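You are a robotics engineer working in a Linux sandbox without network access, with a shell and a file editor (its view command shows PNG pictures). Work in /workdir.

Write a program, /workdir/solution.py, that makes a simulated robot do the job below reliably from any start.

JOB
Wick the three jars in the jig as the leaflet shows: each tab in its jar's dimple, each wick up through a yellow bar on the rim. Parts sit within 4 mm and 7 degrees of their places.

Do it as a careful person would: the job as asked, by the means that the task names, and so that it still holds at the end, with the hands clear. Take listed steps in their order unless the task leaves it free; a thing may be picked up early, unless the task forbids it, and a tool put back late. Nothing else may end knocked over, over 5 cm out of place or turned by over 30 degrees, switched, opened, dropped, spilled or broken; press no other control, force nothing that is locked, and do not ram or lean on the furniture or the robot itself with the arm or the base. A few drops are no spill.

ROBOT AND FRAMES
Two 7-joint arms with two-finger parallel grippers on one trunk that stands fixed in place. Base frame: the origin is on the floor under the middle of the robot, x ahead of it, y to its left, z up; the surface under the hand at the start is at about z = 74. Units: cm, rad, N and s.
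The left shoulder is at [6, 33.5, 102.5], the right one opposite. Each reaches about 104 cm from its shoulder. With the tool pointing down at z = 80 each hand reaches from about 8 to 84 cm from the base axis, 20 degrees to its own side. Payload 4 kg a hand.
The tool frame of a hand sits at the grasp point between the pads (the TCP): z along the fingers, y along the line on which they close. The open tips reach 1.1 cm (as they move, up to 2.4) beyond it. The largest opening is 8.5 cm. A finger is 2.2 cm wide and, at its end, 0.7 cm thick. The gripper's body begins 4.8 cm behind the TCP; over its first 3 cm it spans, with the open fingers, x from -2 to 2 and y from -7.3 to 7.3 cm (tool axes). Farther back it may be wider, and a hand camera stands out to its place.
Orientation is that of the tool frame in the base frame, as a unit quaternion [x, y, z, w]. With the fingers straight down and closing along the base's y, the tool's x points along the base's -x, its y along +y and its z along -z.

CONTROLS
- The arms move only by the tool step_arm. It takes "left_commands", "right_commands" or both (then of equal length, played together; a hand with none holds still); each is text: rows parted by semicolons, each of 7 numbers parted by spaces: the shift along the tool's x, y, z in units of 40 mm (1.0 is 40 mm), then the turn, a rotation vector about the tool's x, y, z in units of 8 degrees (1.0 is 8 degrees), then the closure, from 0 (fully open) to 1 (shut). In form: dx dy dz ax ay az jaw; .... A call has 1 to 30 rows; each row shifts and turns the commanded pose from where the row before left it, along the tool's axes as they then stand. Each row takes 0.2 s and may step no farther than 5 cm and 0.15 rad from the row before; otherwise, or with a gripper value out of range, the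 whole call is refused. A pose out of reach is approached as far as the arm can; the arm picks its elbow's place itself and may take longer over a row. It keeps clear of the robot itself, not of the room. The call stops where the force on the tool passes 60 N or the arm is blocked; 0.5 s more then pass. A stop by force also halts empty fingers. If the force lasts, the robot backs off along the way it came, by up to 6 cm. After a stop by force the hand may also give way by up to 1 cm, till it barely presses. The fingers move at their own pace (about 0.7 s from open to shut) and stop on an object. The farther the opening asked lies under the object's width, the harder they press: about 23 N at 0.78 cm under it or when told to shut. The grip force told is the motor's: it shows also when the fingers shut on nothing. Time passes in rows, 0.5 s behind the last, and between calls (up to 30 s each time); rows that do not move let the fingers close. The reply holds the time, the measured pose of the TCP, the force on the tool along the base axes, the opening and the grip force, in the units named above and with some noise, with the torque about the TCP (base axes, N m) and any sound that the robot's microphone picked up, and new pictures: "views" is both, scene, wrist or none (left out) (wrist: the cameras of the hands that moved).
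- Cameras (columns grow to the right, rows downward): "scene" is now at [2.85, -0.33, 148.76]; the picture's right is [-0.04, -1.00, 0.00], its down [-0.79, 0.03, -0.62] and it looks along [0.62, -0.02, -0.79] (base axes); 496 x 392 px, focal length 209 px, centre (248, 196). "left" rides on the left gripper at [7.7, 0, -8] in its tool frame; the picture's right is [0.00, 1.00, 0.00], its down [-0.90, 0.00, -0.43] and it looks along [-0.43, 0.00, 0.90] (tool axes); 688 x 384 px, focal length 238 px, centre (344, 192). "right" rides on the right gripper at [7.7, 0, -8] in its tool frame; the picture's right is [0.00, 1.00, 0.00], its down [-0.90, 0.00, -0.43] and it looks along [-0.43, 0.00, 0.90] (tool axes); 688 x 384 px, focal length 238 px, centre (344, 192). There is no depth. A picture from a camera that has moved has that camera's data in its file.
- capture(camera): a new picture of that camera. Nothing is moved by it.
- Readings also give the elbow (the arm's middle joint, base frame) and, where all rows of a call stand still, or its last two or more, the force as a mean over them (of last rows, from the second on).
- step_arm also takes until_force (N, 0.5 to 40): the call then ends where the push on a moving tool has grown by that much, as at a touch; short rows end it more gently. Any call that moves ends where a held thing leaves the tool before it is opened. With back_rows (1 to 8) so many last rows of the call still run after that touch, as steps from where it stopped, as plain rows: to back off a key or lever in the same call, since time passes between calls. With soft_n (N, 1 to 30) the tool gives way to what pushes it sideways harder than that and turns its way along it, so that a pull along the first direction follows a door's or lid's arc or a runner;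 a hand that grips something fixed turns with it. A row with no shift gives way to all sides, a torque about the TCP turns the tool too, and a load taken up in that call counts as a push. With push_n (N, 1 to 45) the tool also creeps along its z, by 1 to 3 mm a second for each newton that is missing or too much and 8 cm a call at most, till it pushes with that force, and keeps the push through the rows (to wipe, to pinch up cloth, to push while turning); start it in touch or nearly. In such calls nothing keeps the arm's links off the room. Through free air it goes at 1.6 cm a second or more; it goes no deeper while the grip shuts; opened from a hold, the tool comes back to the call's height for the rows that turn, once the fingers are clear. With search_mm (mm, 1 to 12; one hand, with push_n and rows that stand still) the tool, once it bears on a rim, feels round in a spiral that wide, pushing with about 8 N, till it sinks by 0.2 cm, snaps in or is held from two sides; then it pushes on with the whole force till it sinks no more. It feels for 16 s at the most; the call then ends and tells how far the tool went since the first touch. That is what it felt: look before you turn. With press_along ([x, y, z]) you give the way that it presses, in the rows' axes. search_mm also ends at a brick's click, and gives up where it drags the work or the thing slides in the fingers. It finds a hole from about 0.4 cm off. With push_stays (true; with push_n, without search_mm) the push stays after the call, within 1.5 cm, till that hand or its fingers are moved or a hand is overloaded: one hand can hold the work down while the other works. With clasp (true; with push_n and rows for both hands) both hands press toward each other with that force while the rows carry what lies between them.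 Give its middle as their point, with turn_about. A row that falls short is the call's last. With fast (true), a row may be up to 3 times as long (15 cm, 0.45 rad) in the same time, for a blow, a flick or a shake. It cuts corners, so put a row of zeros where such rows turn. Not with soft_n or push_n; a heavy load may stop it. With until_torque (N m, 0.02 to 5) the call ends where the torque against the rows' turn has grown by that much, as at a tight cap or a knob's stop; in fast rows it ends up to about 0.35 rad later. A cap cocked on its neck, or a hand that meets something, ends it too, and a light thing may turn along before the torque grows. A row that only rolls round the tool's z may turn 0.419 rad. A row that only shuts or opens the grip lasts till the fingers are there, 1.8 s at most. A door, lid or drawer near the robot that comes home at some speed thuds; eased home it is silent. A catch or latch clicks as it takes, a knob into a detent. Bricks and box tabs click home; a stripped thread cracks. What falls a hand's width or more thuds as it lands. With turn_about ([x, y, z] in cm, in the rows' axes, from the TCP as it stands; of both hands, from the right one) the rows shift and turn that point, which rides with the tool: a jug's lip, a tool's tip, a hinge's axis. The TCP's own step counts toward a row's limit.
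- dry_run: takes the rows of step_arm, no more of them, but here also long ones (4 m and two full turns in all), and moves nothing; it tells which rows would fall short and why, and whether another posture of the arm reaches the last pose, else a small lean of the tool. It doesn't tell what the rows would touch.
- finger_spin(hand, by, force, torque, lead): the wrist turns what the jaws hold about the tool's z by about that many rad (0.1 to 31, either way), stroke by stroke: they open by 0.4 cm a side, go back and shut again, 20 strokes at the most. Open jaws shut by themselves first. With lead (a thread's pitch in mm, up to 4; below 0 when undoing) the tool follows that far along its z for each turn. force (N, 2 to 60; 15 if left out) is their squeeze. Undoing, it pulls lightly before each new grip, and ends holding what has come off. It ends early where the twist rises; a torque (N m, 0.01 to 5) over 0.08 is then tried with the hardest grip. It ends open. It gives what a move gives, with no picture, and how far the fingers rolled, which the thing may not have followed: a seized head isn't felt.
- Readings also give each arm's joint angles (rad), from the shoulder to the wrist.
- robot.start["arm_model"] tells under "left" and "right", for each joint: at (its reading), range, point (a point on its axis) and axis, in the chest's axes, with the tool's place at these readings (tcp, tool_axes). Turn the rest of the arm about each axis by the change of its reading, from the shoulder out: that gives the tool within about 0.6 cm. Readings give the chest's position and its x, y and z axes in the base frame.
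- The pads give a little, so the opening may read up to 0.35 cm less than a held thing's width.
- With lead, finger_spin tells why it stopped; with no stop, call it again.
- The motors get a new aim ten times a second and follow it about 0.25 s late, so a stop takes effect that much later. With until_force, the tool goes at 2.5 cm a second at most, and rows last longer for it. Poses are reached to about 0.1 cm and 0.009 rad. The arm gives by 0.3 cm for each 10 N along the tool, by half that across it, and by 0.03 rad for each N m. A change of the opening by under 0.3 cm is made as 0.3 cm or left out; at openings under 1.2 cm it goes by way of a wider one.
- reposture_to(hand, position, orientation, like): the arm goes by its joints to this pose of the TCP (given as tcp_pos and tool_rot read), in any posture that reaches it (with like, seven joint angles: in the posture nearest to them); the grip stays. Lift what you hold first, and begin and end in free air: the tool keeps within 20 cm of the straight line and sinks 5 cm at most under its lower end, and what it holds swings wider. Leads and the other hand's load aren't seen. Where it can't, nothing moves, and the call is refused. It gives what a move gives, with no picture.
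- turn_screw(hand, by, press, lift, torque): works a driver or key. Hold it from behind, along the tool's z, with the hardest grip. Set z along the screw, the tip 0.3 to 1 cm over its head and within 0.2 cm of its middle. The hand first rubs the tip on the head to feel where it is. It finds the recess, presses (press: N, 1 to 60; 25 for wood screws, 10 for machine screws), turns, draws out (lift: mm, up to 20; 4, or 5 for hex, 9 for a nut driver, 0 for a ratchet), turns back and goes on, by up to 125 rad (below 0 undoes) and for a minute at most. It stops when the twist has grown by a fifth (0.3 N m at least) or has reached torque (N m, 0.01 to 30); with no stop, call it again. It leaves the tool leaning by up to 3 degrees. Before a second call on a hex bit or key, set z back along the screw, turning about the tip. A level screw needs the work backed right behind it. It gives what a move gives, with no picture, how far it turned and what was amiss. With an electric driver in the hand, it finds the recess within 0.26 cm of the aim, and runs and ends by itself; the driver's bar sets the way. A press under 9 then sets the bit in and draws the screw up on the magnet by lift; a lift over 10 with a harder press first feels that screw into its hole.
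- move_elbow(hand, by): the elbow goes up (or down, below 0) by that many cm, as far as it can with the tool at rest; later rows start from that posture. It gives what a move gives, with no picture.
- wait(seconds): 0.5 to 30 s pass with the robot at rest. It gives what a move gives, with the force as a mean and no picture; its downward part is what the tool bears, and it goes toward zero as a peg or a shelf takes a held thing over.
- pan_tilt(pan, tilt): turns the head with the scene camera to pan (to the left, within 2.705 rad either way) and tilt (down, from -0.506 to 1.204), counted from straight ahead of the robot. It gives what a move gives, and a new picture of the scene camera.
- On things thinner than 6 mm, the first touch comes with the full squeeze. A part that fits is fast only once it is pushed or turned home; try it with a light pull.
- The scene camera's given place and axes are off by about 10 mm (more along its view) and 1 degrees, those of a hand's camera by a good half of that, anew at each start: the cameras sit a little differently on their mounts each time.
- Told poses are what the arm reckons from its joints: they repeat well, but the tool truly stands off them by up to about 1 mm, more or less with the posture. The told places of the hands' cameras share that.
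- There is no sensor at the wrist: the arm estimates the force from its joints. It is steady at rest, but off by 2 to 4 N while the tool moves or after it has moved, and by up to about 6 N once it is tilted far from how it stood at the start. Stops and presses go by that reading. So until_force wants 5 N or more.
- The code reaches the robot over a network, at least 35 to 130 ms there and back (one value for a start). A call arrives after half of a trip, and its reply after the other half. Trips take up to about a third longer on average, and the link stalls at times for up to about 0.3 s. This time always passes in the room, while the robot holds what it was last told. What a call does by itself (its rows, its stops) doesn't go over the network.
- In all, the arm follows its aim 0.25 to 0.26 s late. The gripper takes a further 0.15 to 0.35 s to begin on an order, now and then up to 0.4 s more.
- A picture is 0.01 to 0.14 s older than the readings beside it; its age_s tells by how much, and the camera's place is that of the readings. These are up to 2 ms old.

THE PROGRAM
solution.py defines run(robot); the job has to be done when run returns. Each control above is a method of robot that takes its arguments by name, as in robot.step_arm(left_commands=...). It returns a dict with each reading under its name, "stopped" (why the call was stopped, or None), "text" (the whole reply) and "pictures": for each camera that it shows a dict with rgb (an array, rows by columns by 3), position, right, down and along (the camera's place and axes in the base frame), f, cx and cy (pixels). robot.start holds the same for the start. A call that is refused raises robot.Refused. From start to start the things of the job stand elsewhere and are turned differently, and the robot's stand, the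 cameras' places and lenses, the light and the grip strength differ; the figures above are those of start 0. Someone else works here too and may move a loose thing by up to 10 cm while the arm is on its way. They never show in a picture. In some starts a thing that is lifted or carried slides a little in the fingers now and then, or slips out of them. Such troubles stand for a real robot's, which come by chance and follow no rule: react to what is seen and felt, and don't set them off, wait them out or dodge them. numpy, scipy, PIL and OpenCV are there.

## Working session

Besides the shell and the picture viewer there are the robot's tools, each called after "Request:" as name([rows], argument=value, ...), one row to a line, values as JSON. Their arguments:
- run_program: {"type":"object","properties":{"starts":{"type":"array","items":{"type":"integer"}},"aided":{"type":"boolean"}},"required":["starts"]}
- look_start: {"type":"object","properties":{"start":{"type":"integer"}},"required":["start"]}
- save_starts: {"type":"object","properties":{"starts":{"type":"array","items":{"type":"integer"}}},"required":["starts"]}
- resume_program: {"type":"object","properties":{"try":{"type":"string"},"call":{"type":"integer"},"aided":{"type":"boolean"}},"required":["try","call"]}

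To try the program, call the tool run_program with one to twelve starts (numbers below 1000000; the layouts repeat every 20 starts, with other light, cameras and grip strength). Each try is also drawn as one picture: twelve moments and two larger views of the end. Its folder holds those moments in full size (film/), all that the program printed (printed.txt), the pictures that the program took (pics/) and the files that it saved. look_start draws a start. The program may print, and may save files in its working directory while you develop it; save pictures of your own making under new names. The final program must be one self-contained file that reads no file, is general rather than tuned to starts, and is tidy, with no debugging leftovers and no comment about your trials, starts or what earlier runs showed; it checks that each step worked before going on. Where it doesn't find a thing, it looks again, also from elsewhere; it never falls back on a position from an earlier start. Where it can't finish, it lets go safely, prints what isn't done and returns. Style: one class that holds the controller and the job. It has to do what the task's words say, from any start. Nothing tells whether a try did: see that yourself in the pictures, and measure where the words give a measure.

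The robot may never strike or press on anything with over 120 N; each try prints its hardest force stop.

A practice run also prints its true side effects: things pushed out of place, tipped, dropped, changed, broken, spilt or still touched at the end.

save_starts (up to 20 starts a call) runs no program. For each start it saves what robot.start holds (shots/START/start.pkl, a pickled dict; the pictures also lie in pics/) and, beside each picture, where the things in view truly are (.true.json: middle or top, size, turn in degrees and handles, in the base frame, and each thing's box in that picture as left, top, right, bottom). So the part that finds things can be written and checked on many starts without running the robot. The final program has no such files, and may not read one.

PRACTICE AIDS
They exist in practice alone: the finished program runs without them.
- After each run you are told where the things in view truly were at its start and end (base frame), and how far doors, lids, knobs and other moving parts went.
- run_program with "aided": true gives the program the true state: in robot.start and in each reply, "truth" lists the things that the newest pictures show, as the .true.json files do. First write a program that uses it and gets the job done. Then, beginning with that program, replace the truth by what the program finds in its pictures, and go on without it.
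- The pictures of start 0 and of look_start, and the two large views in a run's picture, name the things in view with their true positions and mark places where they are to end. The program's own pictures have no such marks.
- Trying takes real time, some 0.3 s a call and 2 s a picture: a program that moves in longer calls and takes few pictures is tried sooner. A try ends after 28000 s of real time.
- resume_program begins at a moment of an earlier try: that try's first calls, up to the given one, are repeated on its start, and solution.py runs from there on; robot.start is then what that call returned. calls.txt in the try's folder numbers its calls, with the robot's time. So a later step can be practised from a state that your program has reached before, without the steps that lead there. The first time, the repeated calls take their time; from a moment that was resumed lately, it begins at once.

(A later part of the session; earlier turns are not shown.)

View /workdir/pics/scenes0.png

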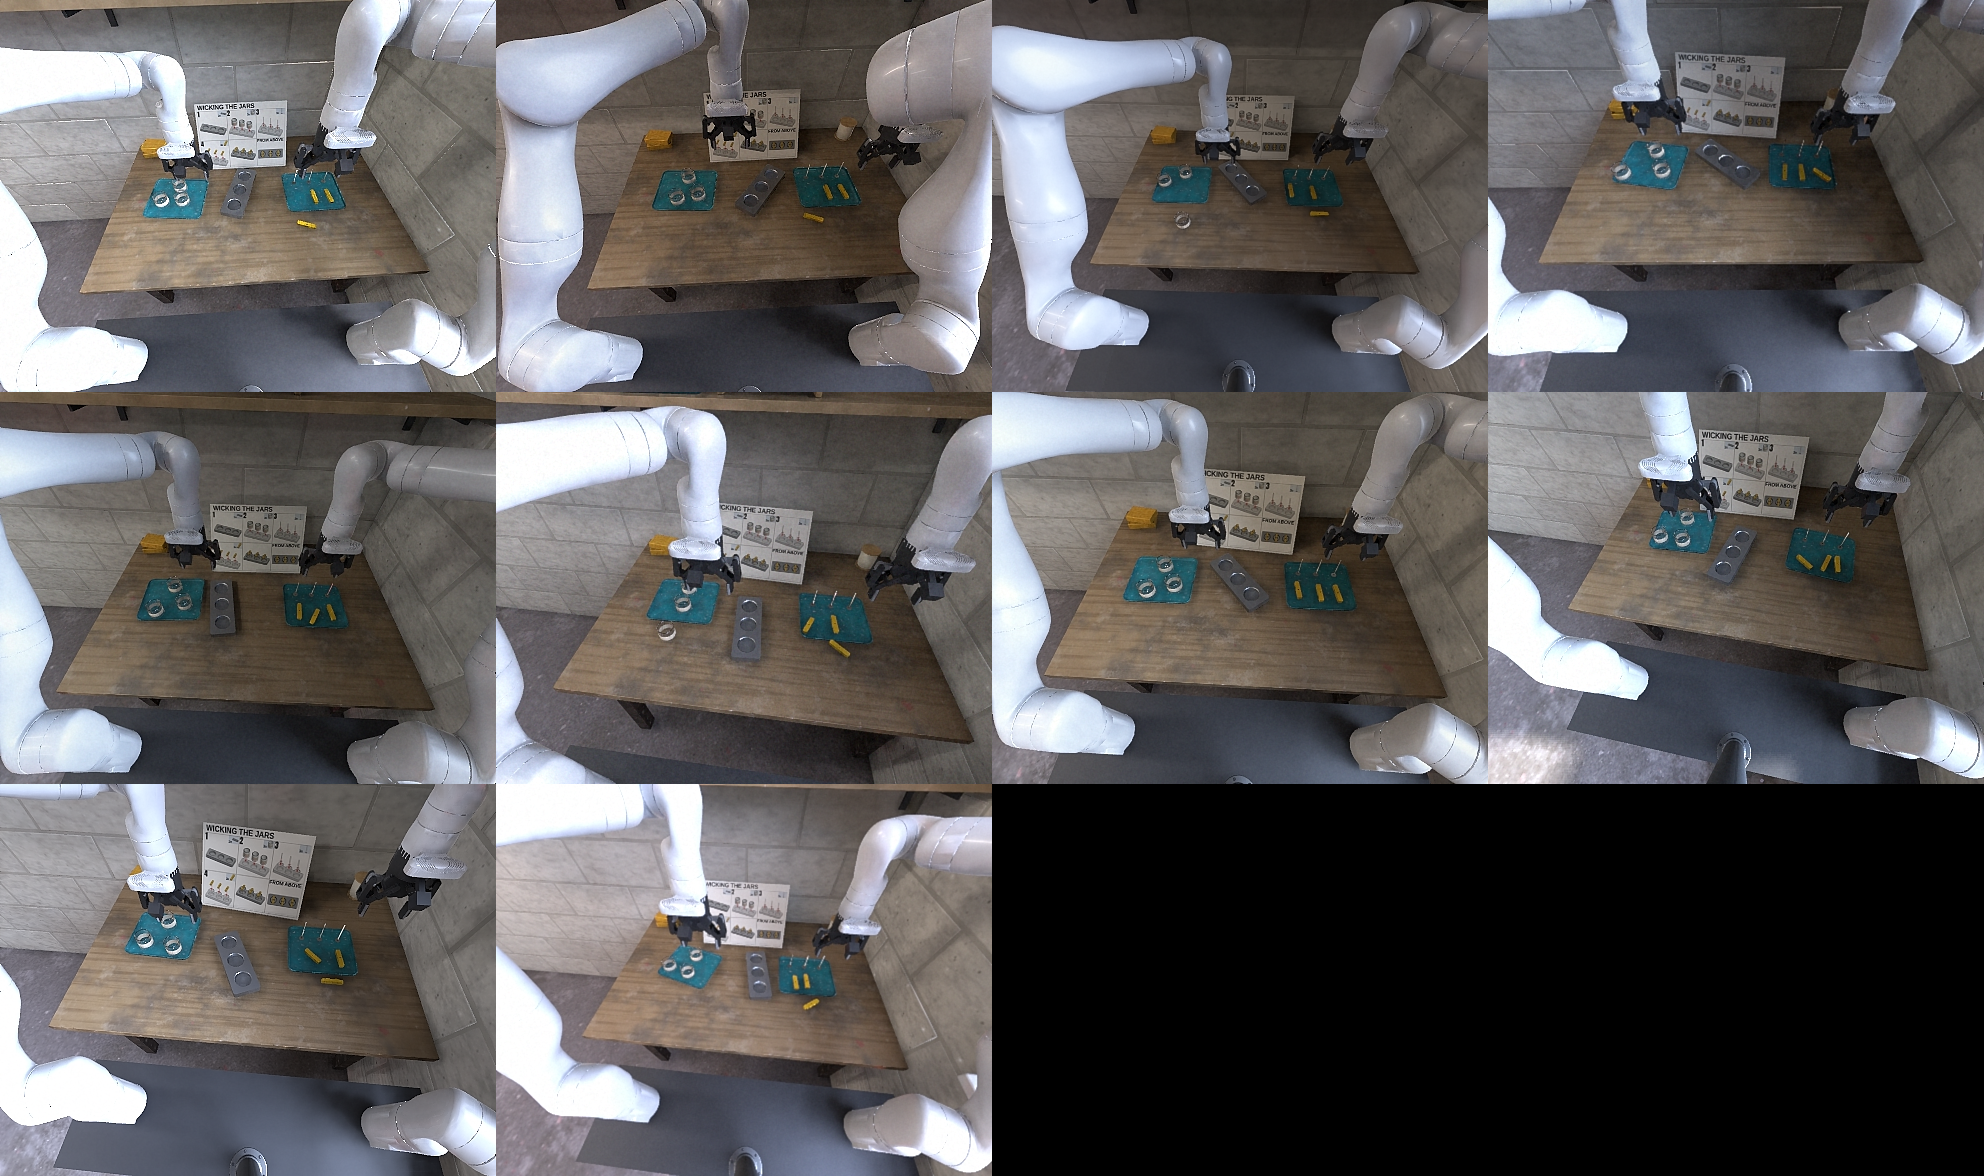

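View /workdir/pics/scenes1.png

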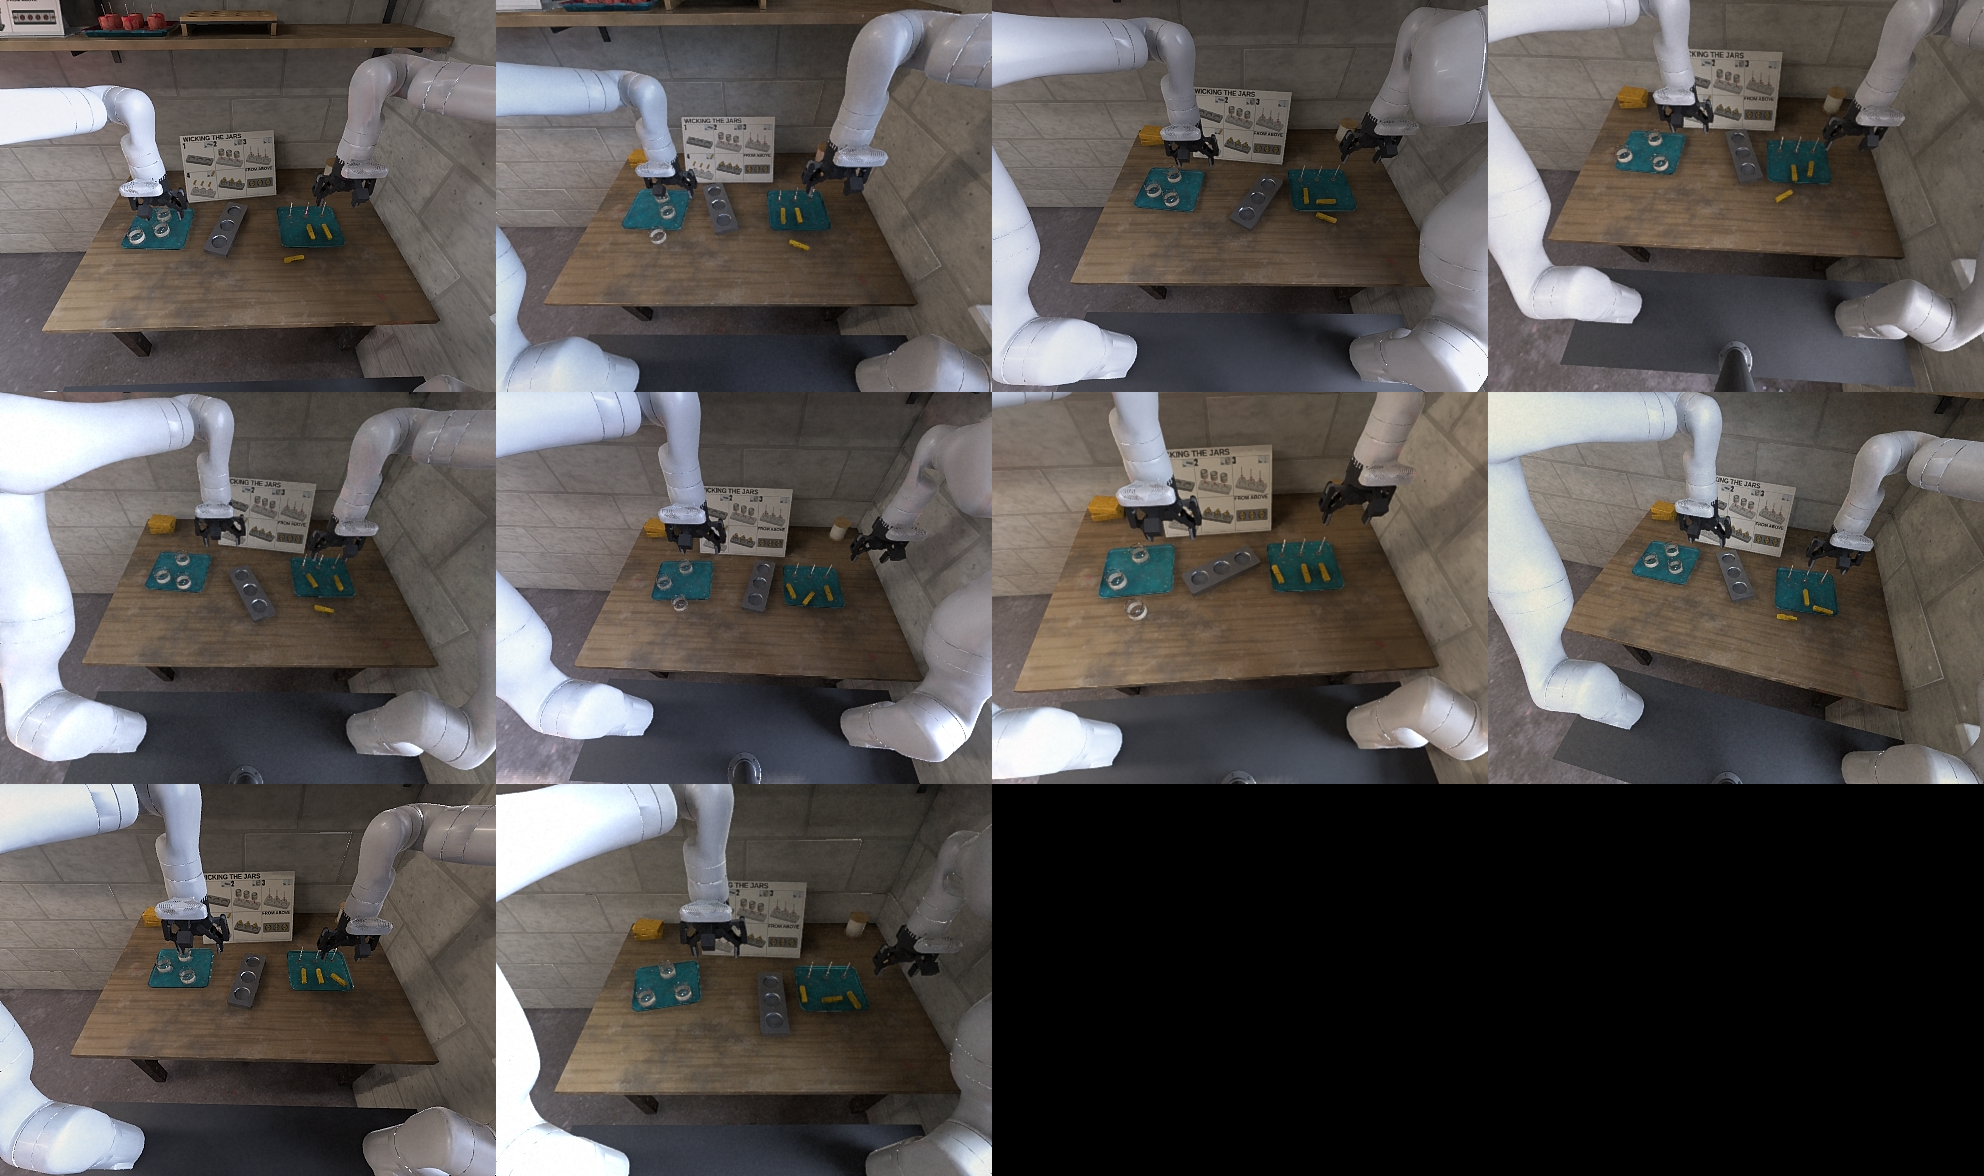

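```bash
cd /workdir; cat > lib0.py <<'E'
import numpy as np, pickle
from scipy.spatial.transform import Rotation as Rot
DOWN=np.diag([-1.,1.,-1.])
def rz(d): return Rot.from_euler('z',d,degrees=True).as_matrix()
def ry(d): return Rot.from_euler('y',d,degrees=True).as_matrix()
def rx(d): return Rot.from_euler('x',d,degrees=True).as_matrix()
class B:
    def __init__(s,robot):
        s.r=robot; s.last=robot.start; s.jaw={'left':0.,'right':0.}
        s.cmd={h:s.pose(h) for h in s.jaw}
    def pose(s,h):
        return np.array(s.last[h+'_tcp_pos'],float),Rot.from_quat(s.last[h+'_tool_rot']).as_matrix()
    def rows(s,h,p,R,jaw,step=4.,n=None):
        p0,R0=s.pose(h)
        rv=Rot.from_matrix(R0.T@R).as_rotvec()
        n=n or max(1,int(np.ceil(max(np.linalg.norm(p-p0)/step,np.linalg.norm(rv)/0.14))))
        out=[];Rk=R0
        for k in range(n):
            d=Rk.T@(p-p0)/n/4; a=np.degrees(rv/n)/8
            out.append(' '.join('%.5f'%v for v in [*d,*a,jaw])); Rk=Rk@Rot.from_rotvec(rv/n).as_matrix()
        return out
    def go(s,h,p,R=None,jaw=None,step=4.,n=None,**kw):
        p=np.array(p,float)
        if R is None: R=s.pose(h)[1]
        if jaw is not None: s.jaw[h]=jaw
        rows=s.rows(h,p,R,s.jaw[h],step,n)
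        for i in range(0,len(rows),30):
            s.last=s.r.step_arm(**{h+'_commands':';'.join(rows[i:i+30])},**kw)
        q,Q=s.pose(h)
        print(h,'t',s.last['time'],'err',np.round(q-p,2),np.round(np.degrees(Rot.from_matrix(Q@R.T).as_rotvec()),2),'F',s.last[h+'_ft_force'],'gap',s.last[h+'_finger_gap'],s.last[h+'_grasp_force'],s.last['stopped'],s.last[h+'_joint angles'])
        return s.last
E
cat lib0.py > solution.py; cat >> solution.py <<'E'
def run(robot):
    b=B(robot)
    b.go('left',[45,35,100],DOWN)
    b.go('right',[62,-2,98],ry(-35)@DOWN,views='wrist')
    print(b.last['text'])
    b.go('right',[72,8,94],ry(-35)@DOWN,views='wrist')
    b.go('right',[72,-2,94],ry(-35)@DOWN,views='wrist')
    b.go('right',[72,-12,94],ry(-35)@DOWN,views='wrist')
    b.go('right',[72,8,84],ry(-35)@DOWN,views='wrist')
    b.go('right',[72,-2,84],ry(-35)@DOWN,views='wrist')
    b.go('right',[72,-12,84],ry(-35)@DOWN,views='wrist')
    b.go('right',[62,0,90],DOWN,views='wrist')
    b.go('right',[62,0,82],DOWN,views='wrist')
    b.go('right',[62,0,92],DOWN)
    b.go('right',[66,-32,90],DOWN,views='wrist')
    b.go('right',[46,-25.6,88],DOWN)
    b.go('right',[46,-25.6,78],DOWN,views='wrist')
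    b.go('right',[46,-25.6,78],rz(70)@DOWN,views='wrist')
    b.go('right',[44,-25.6,78],ry(-35)@DOWN,views='wrist')
    b.go('right',[44,-25.6,90],DOWN)
    b.go('left',[62,28,90],DOWN,views='wrist')
    b.go('left',[60,25.3,84],DOWN,views='wrist')
    b.go('left',[54,25.3,84],ry(-35)@DOWN,views='wrist')
    r=robot.capture(camera='scene'); print(r.keys())
E
```

```text
(no output)
```

Request:
run_program(starts=[0], aided=true)

```text
start 0: the program ran to its end; ended at 39 s after 21 calls; force stops 0; side effects: none; picture: runs/003_start0/film.png
truly, at the start (base frame, cm): jar jig middle [64.1, 0.6, 75.3], turned 162.0 degrees; candle jar middle [59.8, 25.3, 77.3], turned 175.0 degrees; tabbed wick middle [68.3, -25.0, 78.7], turned -90.0 degrees; centring bar middle [45.2, -25.6, 74.7], turned -111.0 degrees; candle jar middle [59.9, 34.3, 77.3], turned -96.0 degrees; tabbed wick middle [68.3, -32.0, 78.7], turned -90.0 degrees; centring bar middle [58.8, -32.0, 75.1], turned 3.0 degrees; candle jar middle [67.7, 27.5, 77.3], turned -96.0 degrees; tabbed wick middle [68.3, -39.0, 78.7], turned -90.0 degrees; centring bar middle [58.8, -38.5, 75.1], turned 7.0 degrees; jar tray middle [62.8, 28.5, 74.6], turned -96.0 degrees; wick tray middle [62.8, -32.0, 74.6], turned -90.0 degrees; wicking leaflet middle [89.8, -2.0, 87.3], turned -90.0 degrees
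truly, at the end (base frame, cm): jar jig middle [64.1, 0.6, 75.3], turned 162.0 degrees; candle jar middle [59.8, 25.3, 77.3], turned 175.0 degrees; tabbed wick middle [68.3, -25.0, 78.7], turned -90.0 degrees; centring bar middle [38.6, -31.4, 74.7], turned -107.0 degrees; candle jar middle [59.9, 34.3, 77.3], turned -96.0 degrees; tabbed wick middle [68.3, -32.0, 78.7], turned -90.0 degrees; centring bar middle [58.8, -32.0, 75.1], turned 3.0 degrees; candle jar middle [67.7, 27.5, 77.3], turned -96.0 degrees; tabbed wick middle [68.3, -39.0, 78.7], turned -90.0 degrees; centring bar middle [58.8, -38.5, 75.1], turned 7.0 degrees; jar tray middle [62.8, 28.5, 74.6], turned -96.0 degrees; wick tray middle [62.8, -32.0, 74.6], turned -90.0 degrees; wicking leaflet middle [89.8, -2.0, 87.3], turned -90.0 degrees
ght t 7.4 err [-0.09 -0.02 -0.04] [ 0.04 -0.17  0.25] F [-1.2, -0.1, 2.6] gap 8.51 0.1 None [0.215, 0.88, -0.74, 1.25, 1.21, 0.939, 1.88]
right t 8.6 err [-0.01 -0.06  0.05] [ 0.07 -0.02  0.14] F [0.3, 1.1, 0.7] gap 8.51 0.2 None [-0.003, 0.789, -0.749, 1.442, 1.197, 0.799, 1.932]
right t 11.2 err [ 0.16 -0.12 -0.1 ] [ 0.1   0.2  -0.33] F [-2.0, 1.6, 0.2] gap 8.51 0.1 None [0.442, 1.119, -0.654, 1.031, 1.288, 0.951, 1.763]
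right t 13.1 err [-0.01  0.22  0.01] [-0.14  0.09  0.07] F [-0.2, -0.2, 0.5] gap 8.51 0.2 None [0.257, 0.998, -0.635, 1.325, 1.358, 0.805, 1.681]
right t 14.5 err [-0.05 -0.02  0.02] [-0.11 -0.02 -0.03] F [-1.5, 0.0, 1.0] gap 8.51 0.0 None [0.063, 0.909, -0.614, 1.534, 1.436, 0.656, 1.653]
right t 16.2 err [-0.01  0.02  0.  ] [ 0.11 -0.23 -0.11] F [0.6, -0.9, 0.8] gap 8.51 0.1 None [0.257, 1.087, -0.923, 0.805, 0.787, 1.503, 2.271]
right t 18.1 err [-0.01 -0.09 -0.04] [-0.23  0.    0.  ] F [0.2, -1.7, 1.0] gap 8.51 0.1 None [0.239, 1.168, -0.88, 0.911, 0.815, 1.349, 2.229]
right t 19.4 err [-0.02 -0.01  0.  ] [0.11 0.23 0.11] F [-0.8, -0.1, 0.9] gap 8.51 0.0 None [0.267, 1.077, -0.934, 0.752, 0.782, 1.56, 2.293]
right t 21.8 err [-0.03 -0.05  0.03] [0.34 0.   0.11] F [-0.2, 1.1, 0.6] gap 8.51 0.0 None [-0.372, 1.0, -0.974, 1.084, 0.778, 1.405, 2.683]
right t 23.6 err [-0.08 -0.04 -0.12] [-0.34 -0.34 -0.11] F [-1.6, -0.8, 0.3] gap 8.51 0.1 None [-0.506, 0.705, -1.075, 1.876, 0.742, 1.019, 2.248]
right t 24.8 err [0.1  0.13 0.  ] [-0.23  0.   -0.11] F [-0.3, 1.1, 0.8] gap 8.51 0.1 None [-0.384, 0.859, -0.881, 1.958, 0.946, 0.808, 2.089]
right t 27.4 err [-0.03 -0.03  0.03] [0.41 0.01 0.05] F [-0.6, 0.0, 2.6] gap 8.51 0.1 None [-0.569, 1.204, -1.367, 1.957, 1.29, 1.25, 3.061]
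right t 30.2 err [0.48 0.07 0.01] [-2.32  3.61  6.96] F [0.0, -0.1, 1.3] gap 8.51 0.1 None [-0.525, 1.45, -1.503, 2.531, 2.065, 1.639, 1.255]
right t 32.1 err [ 0.09  0.   -0.01] [ 0.    0.23 -0.11] F [-0.3, -0.5, 0.8] gap 8.51 0.0 None [-0.607, 1.185, -1.761, 1.892, 1.141, 1.618, 1.808]
left t 34.6 err [-0.17  0.1   0.09] [-0.11  0.    0.  ] F [-3.7, 0.6, 1.1] gap 8.51 0.0 None [-0.169, 0.771, -0.494, 1.279, 0.365, 1.178, 2.8]
left t 36.4 err [ 0.04 -0.08 -0.12] [0.   0.11 0.  ] F [-0.9, -0.7, 1.4] gap 8.51 0.1 None [-0.105, 0.812, -0.445, 1.415, 0.379, 1.0, 2.717]
left t 38.7 err [-0.02  0.07  0.06] [ 0.03 -0.17 -0.11] F [-2.5, -0.2, 1.1] gap 8.51 0.0 None [0.738, 0.588, 0.675, 2.307, 0.668, -0.335, 2.176]
dict_keys(['stopped', 'text', 'taken', 'truth', 'pictures'])
```

```bash
cd /workdir; ls -R runs/003_start0; cat runs/003_start0/printed.txt | head -40; cat runs/003_start0/calls.txt | cut -c1-200
```

```text
runs/003_start0:
calls.txt
film
film.png
pics
printed.txt
solution.py

runs/003_start0/film:
00_0s.png
01_6s.png
02_6s.png
03_13s.png
04_19s.png
05_25s.png
06_25s.png
07_30s.png
08_36s.png
09_39s.png
10_39s.png
11_39s.png

runs/003_start0/pics:
000_left.json
000_left.png
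000_right.json
000_right.png
000_scene.json
000_scene.png
002_right.json
002_right.png
003_right.json
003_right.png
005_right.json
005_right.png
006_right.json
006_right.png
007_right.json
007_right.png
008_right.json
008_right.png
010_right.json
010_right.png
011_right.json
011_right.png
012_right.json
012_right.png
015_right.json
015_right.png
017_right.json
017_right.png
019_right.json
019_right.png
020_right.json
020_right.png
023_left.json
023_left.png
024_left.json
024_left.png
026_left.json
026_left.png
027_scene.json
027_scene.png
left t 2.5 err [ 0.02 -0.05 -0.01] [0. 0. 0.] F [-1.6, -2.0, -0.4] gap 8.51 0.1 None [-0.499, 0.298, -0.579, 1.716, 0.175, 1.18, 3.016]
right t 4.8 err [-0.01 -0.04  0.  ] [ 0.18  0.09 -0.18] F [-1.0, -0.8, 0.5] gap 8.51 0.0 None [0.23, 0.67, -0.763, 1.511, 1.154, 0.958, 1.716]
time: 4.8
left_tcp_pos: [45.03, 34.93, 99.98]
left_tool_rot: [0.0, 1.0, 0.0, 0.0]
left_ft_force: [-2.1, -1.8, -0.2]
left_torque: [0.29, -0.27, -0.12]
left_finger_gap: 8.51
left_grasp_force: 0.1
left_joint angles: [-0.499, 0.298, -0.579, 1.716, 0.175, 1.18, 3.014]
left_elbow: [16.2, 39.3, 142.79]
right_tcp_pos: [61.99, -2.04, 98.0]
right_tool_rot: [0.002, 0.954, 0.001, 0.3]
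right_ft_force: [-1.0, -0.8, 0.5]
right_torque: [0.03, -0.39, 0.34]
right_finger_gap: 8.51
right_grasp_force: 0.0
right_joint angles: [0.23, 0.67, -0.763, 1.511, 1.154, 0.958, 1.716]
right_elbow: [31.3, -27.8, 135.7]
right joints allow a turn about the tool's z of: [6.283, -1.396]
chest position: [-0.02, -0.01, 102.48]
chest axes: [[1.0, 0.0001, 0.0], [-0.0001, 1.0, 0.0], [0.0, 0.0, 1.0]]
head pan, tilt: [-0.04, 0.906]
right t 6.2 err [0.04 0.05 0.06] [-0.14 -0.02  0.07] F [-0.2, -1.5, 0.5] gap 8.51 0.1 None [0.443, 1.012, -0.717, 0.929, 1.183, 1.096, 1.937]
right t 7.4 err [-0.09 -0.02 -0.04] [ 0.04 -0.17  0.25] F [-1.2, -0.1, 2.6] gap 8.51 0.1 None [0.215, 0.88, -0.74, 1.25, 1.21, 0.939, 1.88]
right t 8.6 err [-0.01 -0.06  0.05] [ 0.07 -0.02  0.14] F [0.3, 1.1, 0.7] gap 8.51 0.2 None [-0.003, 0.789, -0.749, 1.442, 1.197, 0.799, 1.932]
right t 11.2 err [ 0.16 -0.12 -0.1 ] [ 0.1   0.2  -0.33] F [-2.0, 1.6, 0.2] gap 8.51 0.1 None [0.442, 1.119, -0.654, 1.031, 1.288, 0.951, 1.763]
right t 13.1 err [-0.01  0.22  0.01] [-0.14  0.09  0.07] F [-0.2, -0.2, 0.5] gap 8.51 0.2 None [0.257, 0.998, -0.635, 1.325, 1.358, 0.805, 1.681]
right t 14.5 err [-0.05 -0.02  0.02] [-0.11 -0.02 -0.03] F [-1.5, 0.0, 1.0] gap 8.51 0.0 None [0.063, 0.909, -0.614, 1.534, 1.436, 0.656, 1.653]
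right t 16.2 err [-0.01  0.02  0.  ] [ 0.11 -0.23 -0.11] F [0.6, -0.9, 0.8] gap 8.51 0.1 None [0.257, 1.087, -0.923, 0.805, 0.787, 1.503, 2.271]
right t 18.1 err [-0.01 -0.09 -0.04] [-0.23  0.    0.  ] F [0.2, -1.7, 1.0] gap 8.51 0.1 None [0.239, 1.168, -0.88, 0.911, 0.815, 1.349, 2.229]
right t 19.4 err [-0.02 -0.01  0.  ] [0.11 0.23 0.11] F [-0.8, -0.1, 0.9] gap 8.51 0.0 None [0.267, 1.077, -0.934, 0.752, 0.782, 1.56, 2.293]
right t 21.8 err [-0.03 -0.05  0.03] [0.34 0.   0.11] F [-0.2, 1.1, 0.6] gap 8.51 0.0 None [-0.372, 1.0, -0.974, 1.084, 0.778, 1.405, 2.683]
right t 23.6 err [-0.08 -0.04 -0.12] [-0.34 -0.34 -0.11] F [-1.6, -0.8, 0.3] gap 8.51 0.1 None [-0.506, 0.705, -1.075, 1.876, 0.742, 1.019, 2.248]
right t 24.8 err [0.1  0.13 0.  ] [-0.23  0.   -0.11] F [-0.3, 1.1, 0.8] gap 8.51 0.1 None [-0.384, 0.859, -0.881, 1.958, 0.946, 0.808, 2.089]
right t 27.4 err [-0.03 -0.03  0.03] [0.41 0.01 0.05] F [-0.6, 0.0, 2.6] gap 8.51 0.1 None [-0.569, 1.204, -1.367, 1.957, 1.29, 1.25, 3.061]
right t 30.2 err [0.48 0.07 0.01] [-2.32  3.61  6.96] F [0.0, -0.1, 1.3] gap 8.51 0.1 None [-0.525, 1.45, -1.503, 2.531, 2.065, 1.639, 1.255]
right t 32.1 err [ 0.09  0.   -0.01] [ 0.    0.23 -0.11] F [-0.3, -0.5, 0.8] gap 8.51 0.0 None [-0.607, 1.185, -1.761, 1.892, 1.141, 1.618, 1.808]
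left t 34.6 err [-0.17  0.1   0.09] [-0.11  0.    0.  ] F [-3.7, 0.6, 1.1] gap 8.51 0.0 None [-0.169, 0.771, -0.494, 1.279, 0.365, 1.178, 2.8]
left t 36.4 err [ 0.04 -0.08 -0.12] [0.   0.11 0.  ] F [-0.9, -0.7, 1.4] gap 8.51 0.1 None [-0.105, 0.812, -0.445, 1.415, 0.379, 1.0, 2.717]
1 2.5 s step_arm
2 4.8 s step_arm
3 6.2 s step_arm
4 7.4 s step_arm
5 8.6 s step_arm
6 11.2 s step_arm
7 13.1 s step_arm
8 14.5 s step_arm
9 16.2 s step_arm
10 18.1 s step_arm
11 19.4 s step_arm
12 21.8 s step_arm
13 23.6 s step_arm
14 24.8 s step_arm
15 27.4 s step_arm
16 30.2 s step_arm
17 32.1 s step_arm
18 34.6 s step_arm
19 36.4 s step_arm
20 38.7 s step_arm
21 38.9 s capture
```

View /workdir/runs/003_start0/film.png

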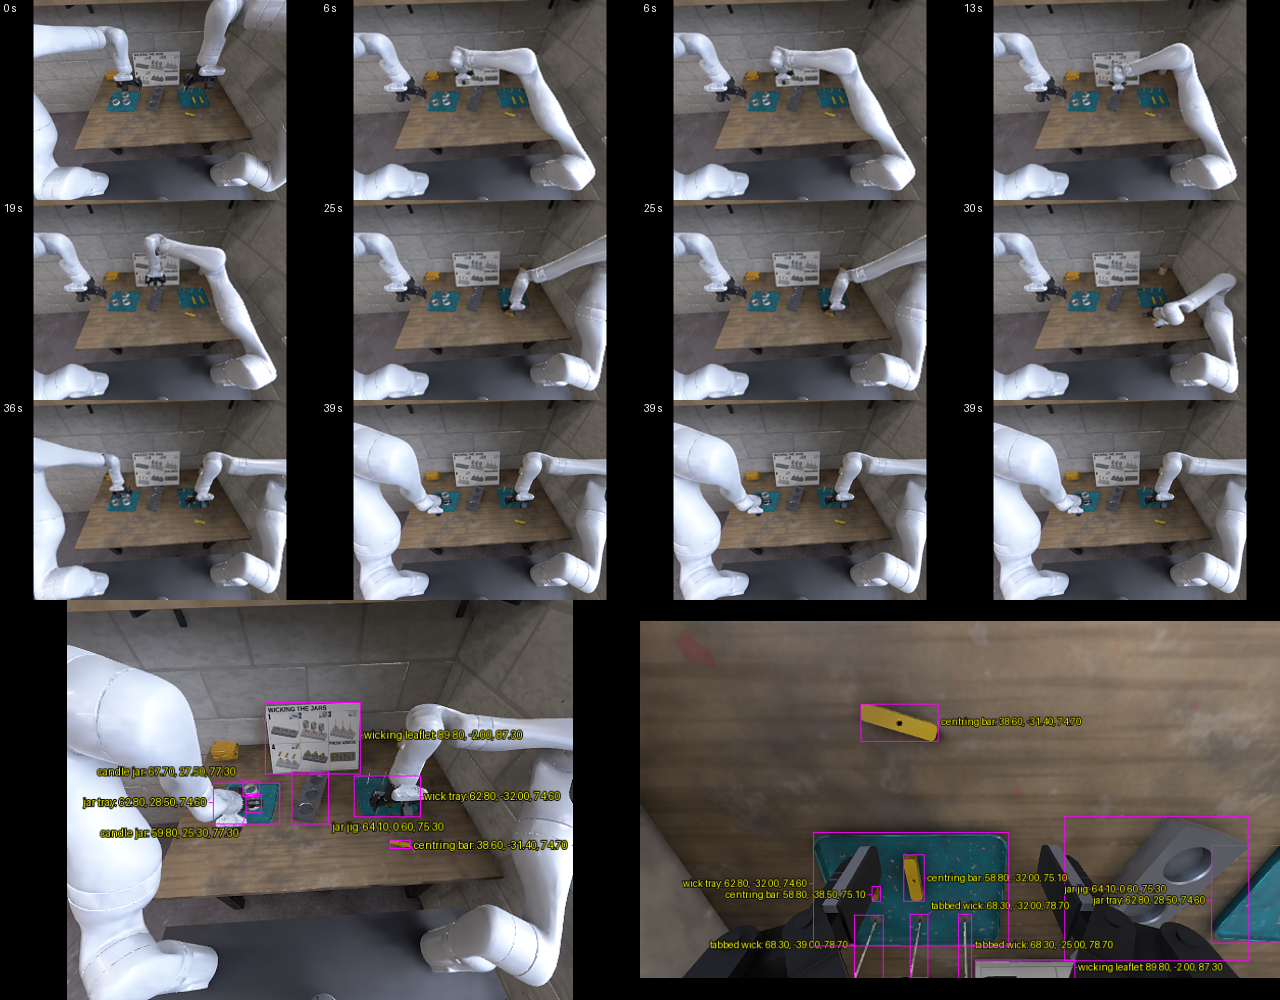

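```bash
cd /workdir; cat > mont.py <<'E'
import sys
from PIL import Image, ImageDraw
def mont(files,out,cols=2,scale=1.,rot=False,crop=None):
    ims=[]
    for f in files:
        im=Image.open(f).convert('RGB')
        if crop: im=im.crop(crop)
        if rot: im=im.rotate(180)
        im=im.resize((int(im.width*scale),int(im.height*scale)),Image.BICUBIC)
        ImageDraw.Draw(im).text((3,3),'/'.join(f.split('/')[-3::2]),fill=(255,0,0)); ims.append(im)
    w=max(i.width for i in ims);h=max(i.height for i in ims)
    W=Image.new('RGB',(w*cols,h*((len(ims)+cols-1)//cols)))
    for i,im in enumerate(ims): W.paste(im,((i%cols)*w,(i//cols)*h))
    W.save(out)
E
python3 -c "
from mont import *
d='runs/003_start0/pics/'
mont([d+f'{k:03d}_right.png' for k in (2,5)],'pics/a.png',1,2,True)
mont([d+f'{k:03d}_right.png' for k in (3,6,7,10)],'pics/b.png',2,1.4,True)
"
```

```text
(no output)
```

View /workdir/pics/a.png

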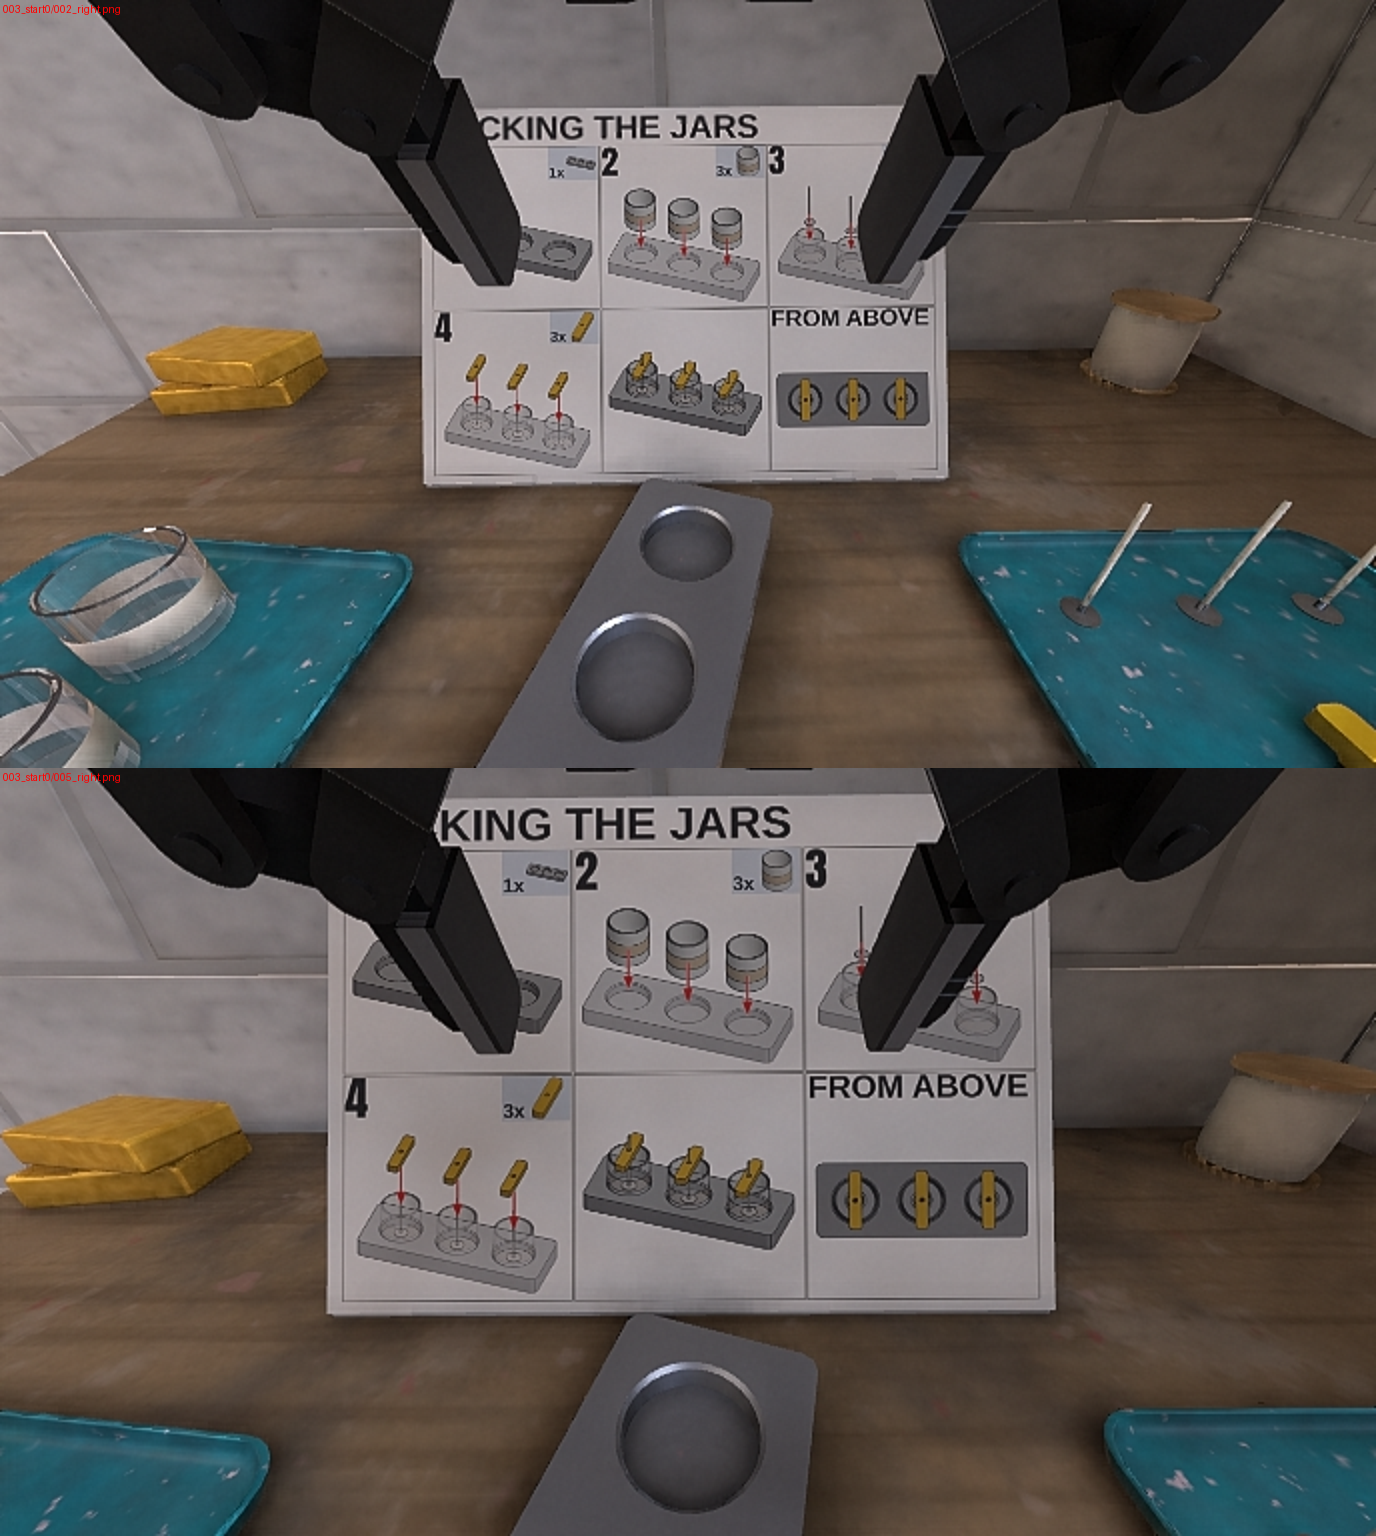

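View /workdir/pics/b.png

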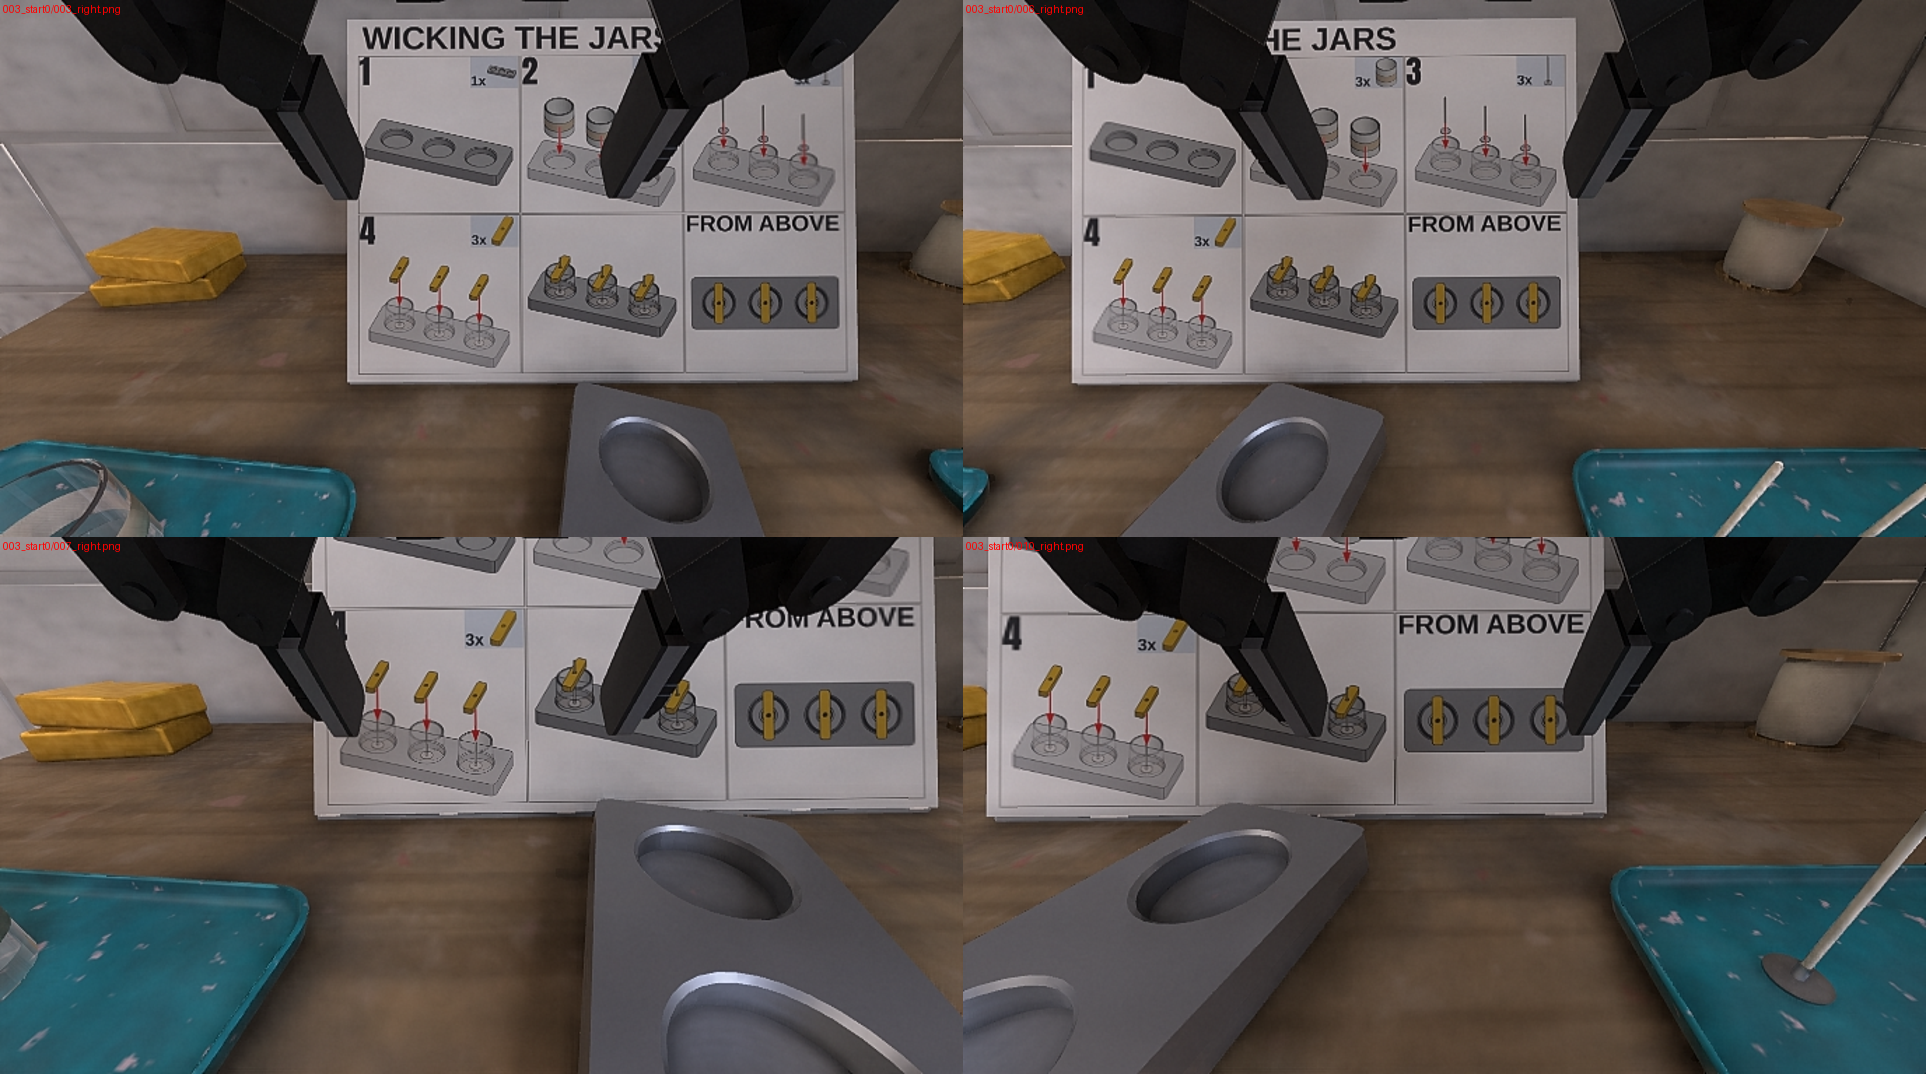

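```bash
cd /workdir; python3 -c "
from mont import *
d='runs/003_start0/pics/'
mont([d+f'{k:03d}_right.png' for k in (11,12,15,17,19,20)],'pics/a.png',2,1.4,True)
mont([d+f'{k:03d}_left.png' for k in (23,24,26)],'pics/b.png',2,1.4,True)
"
```

```text
(no output)
```

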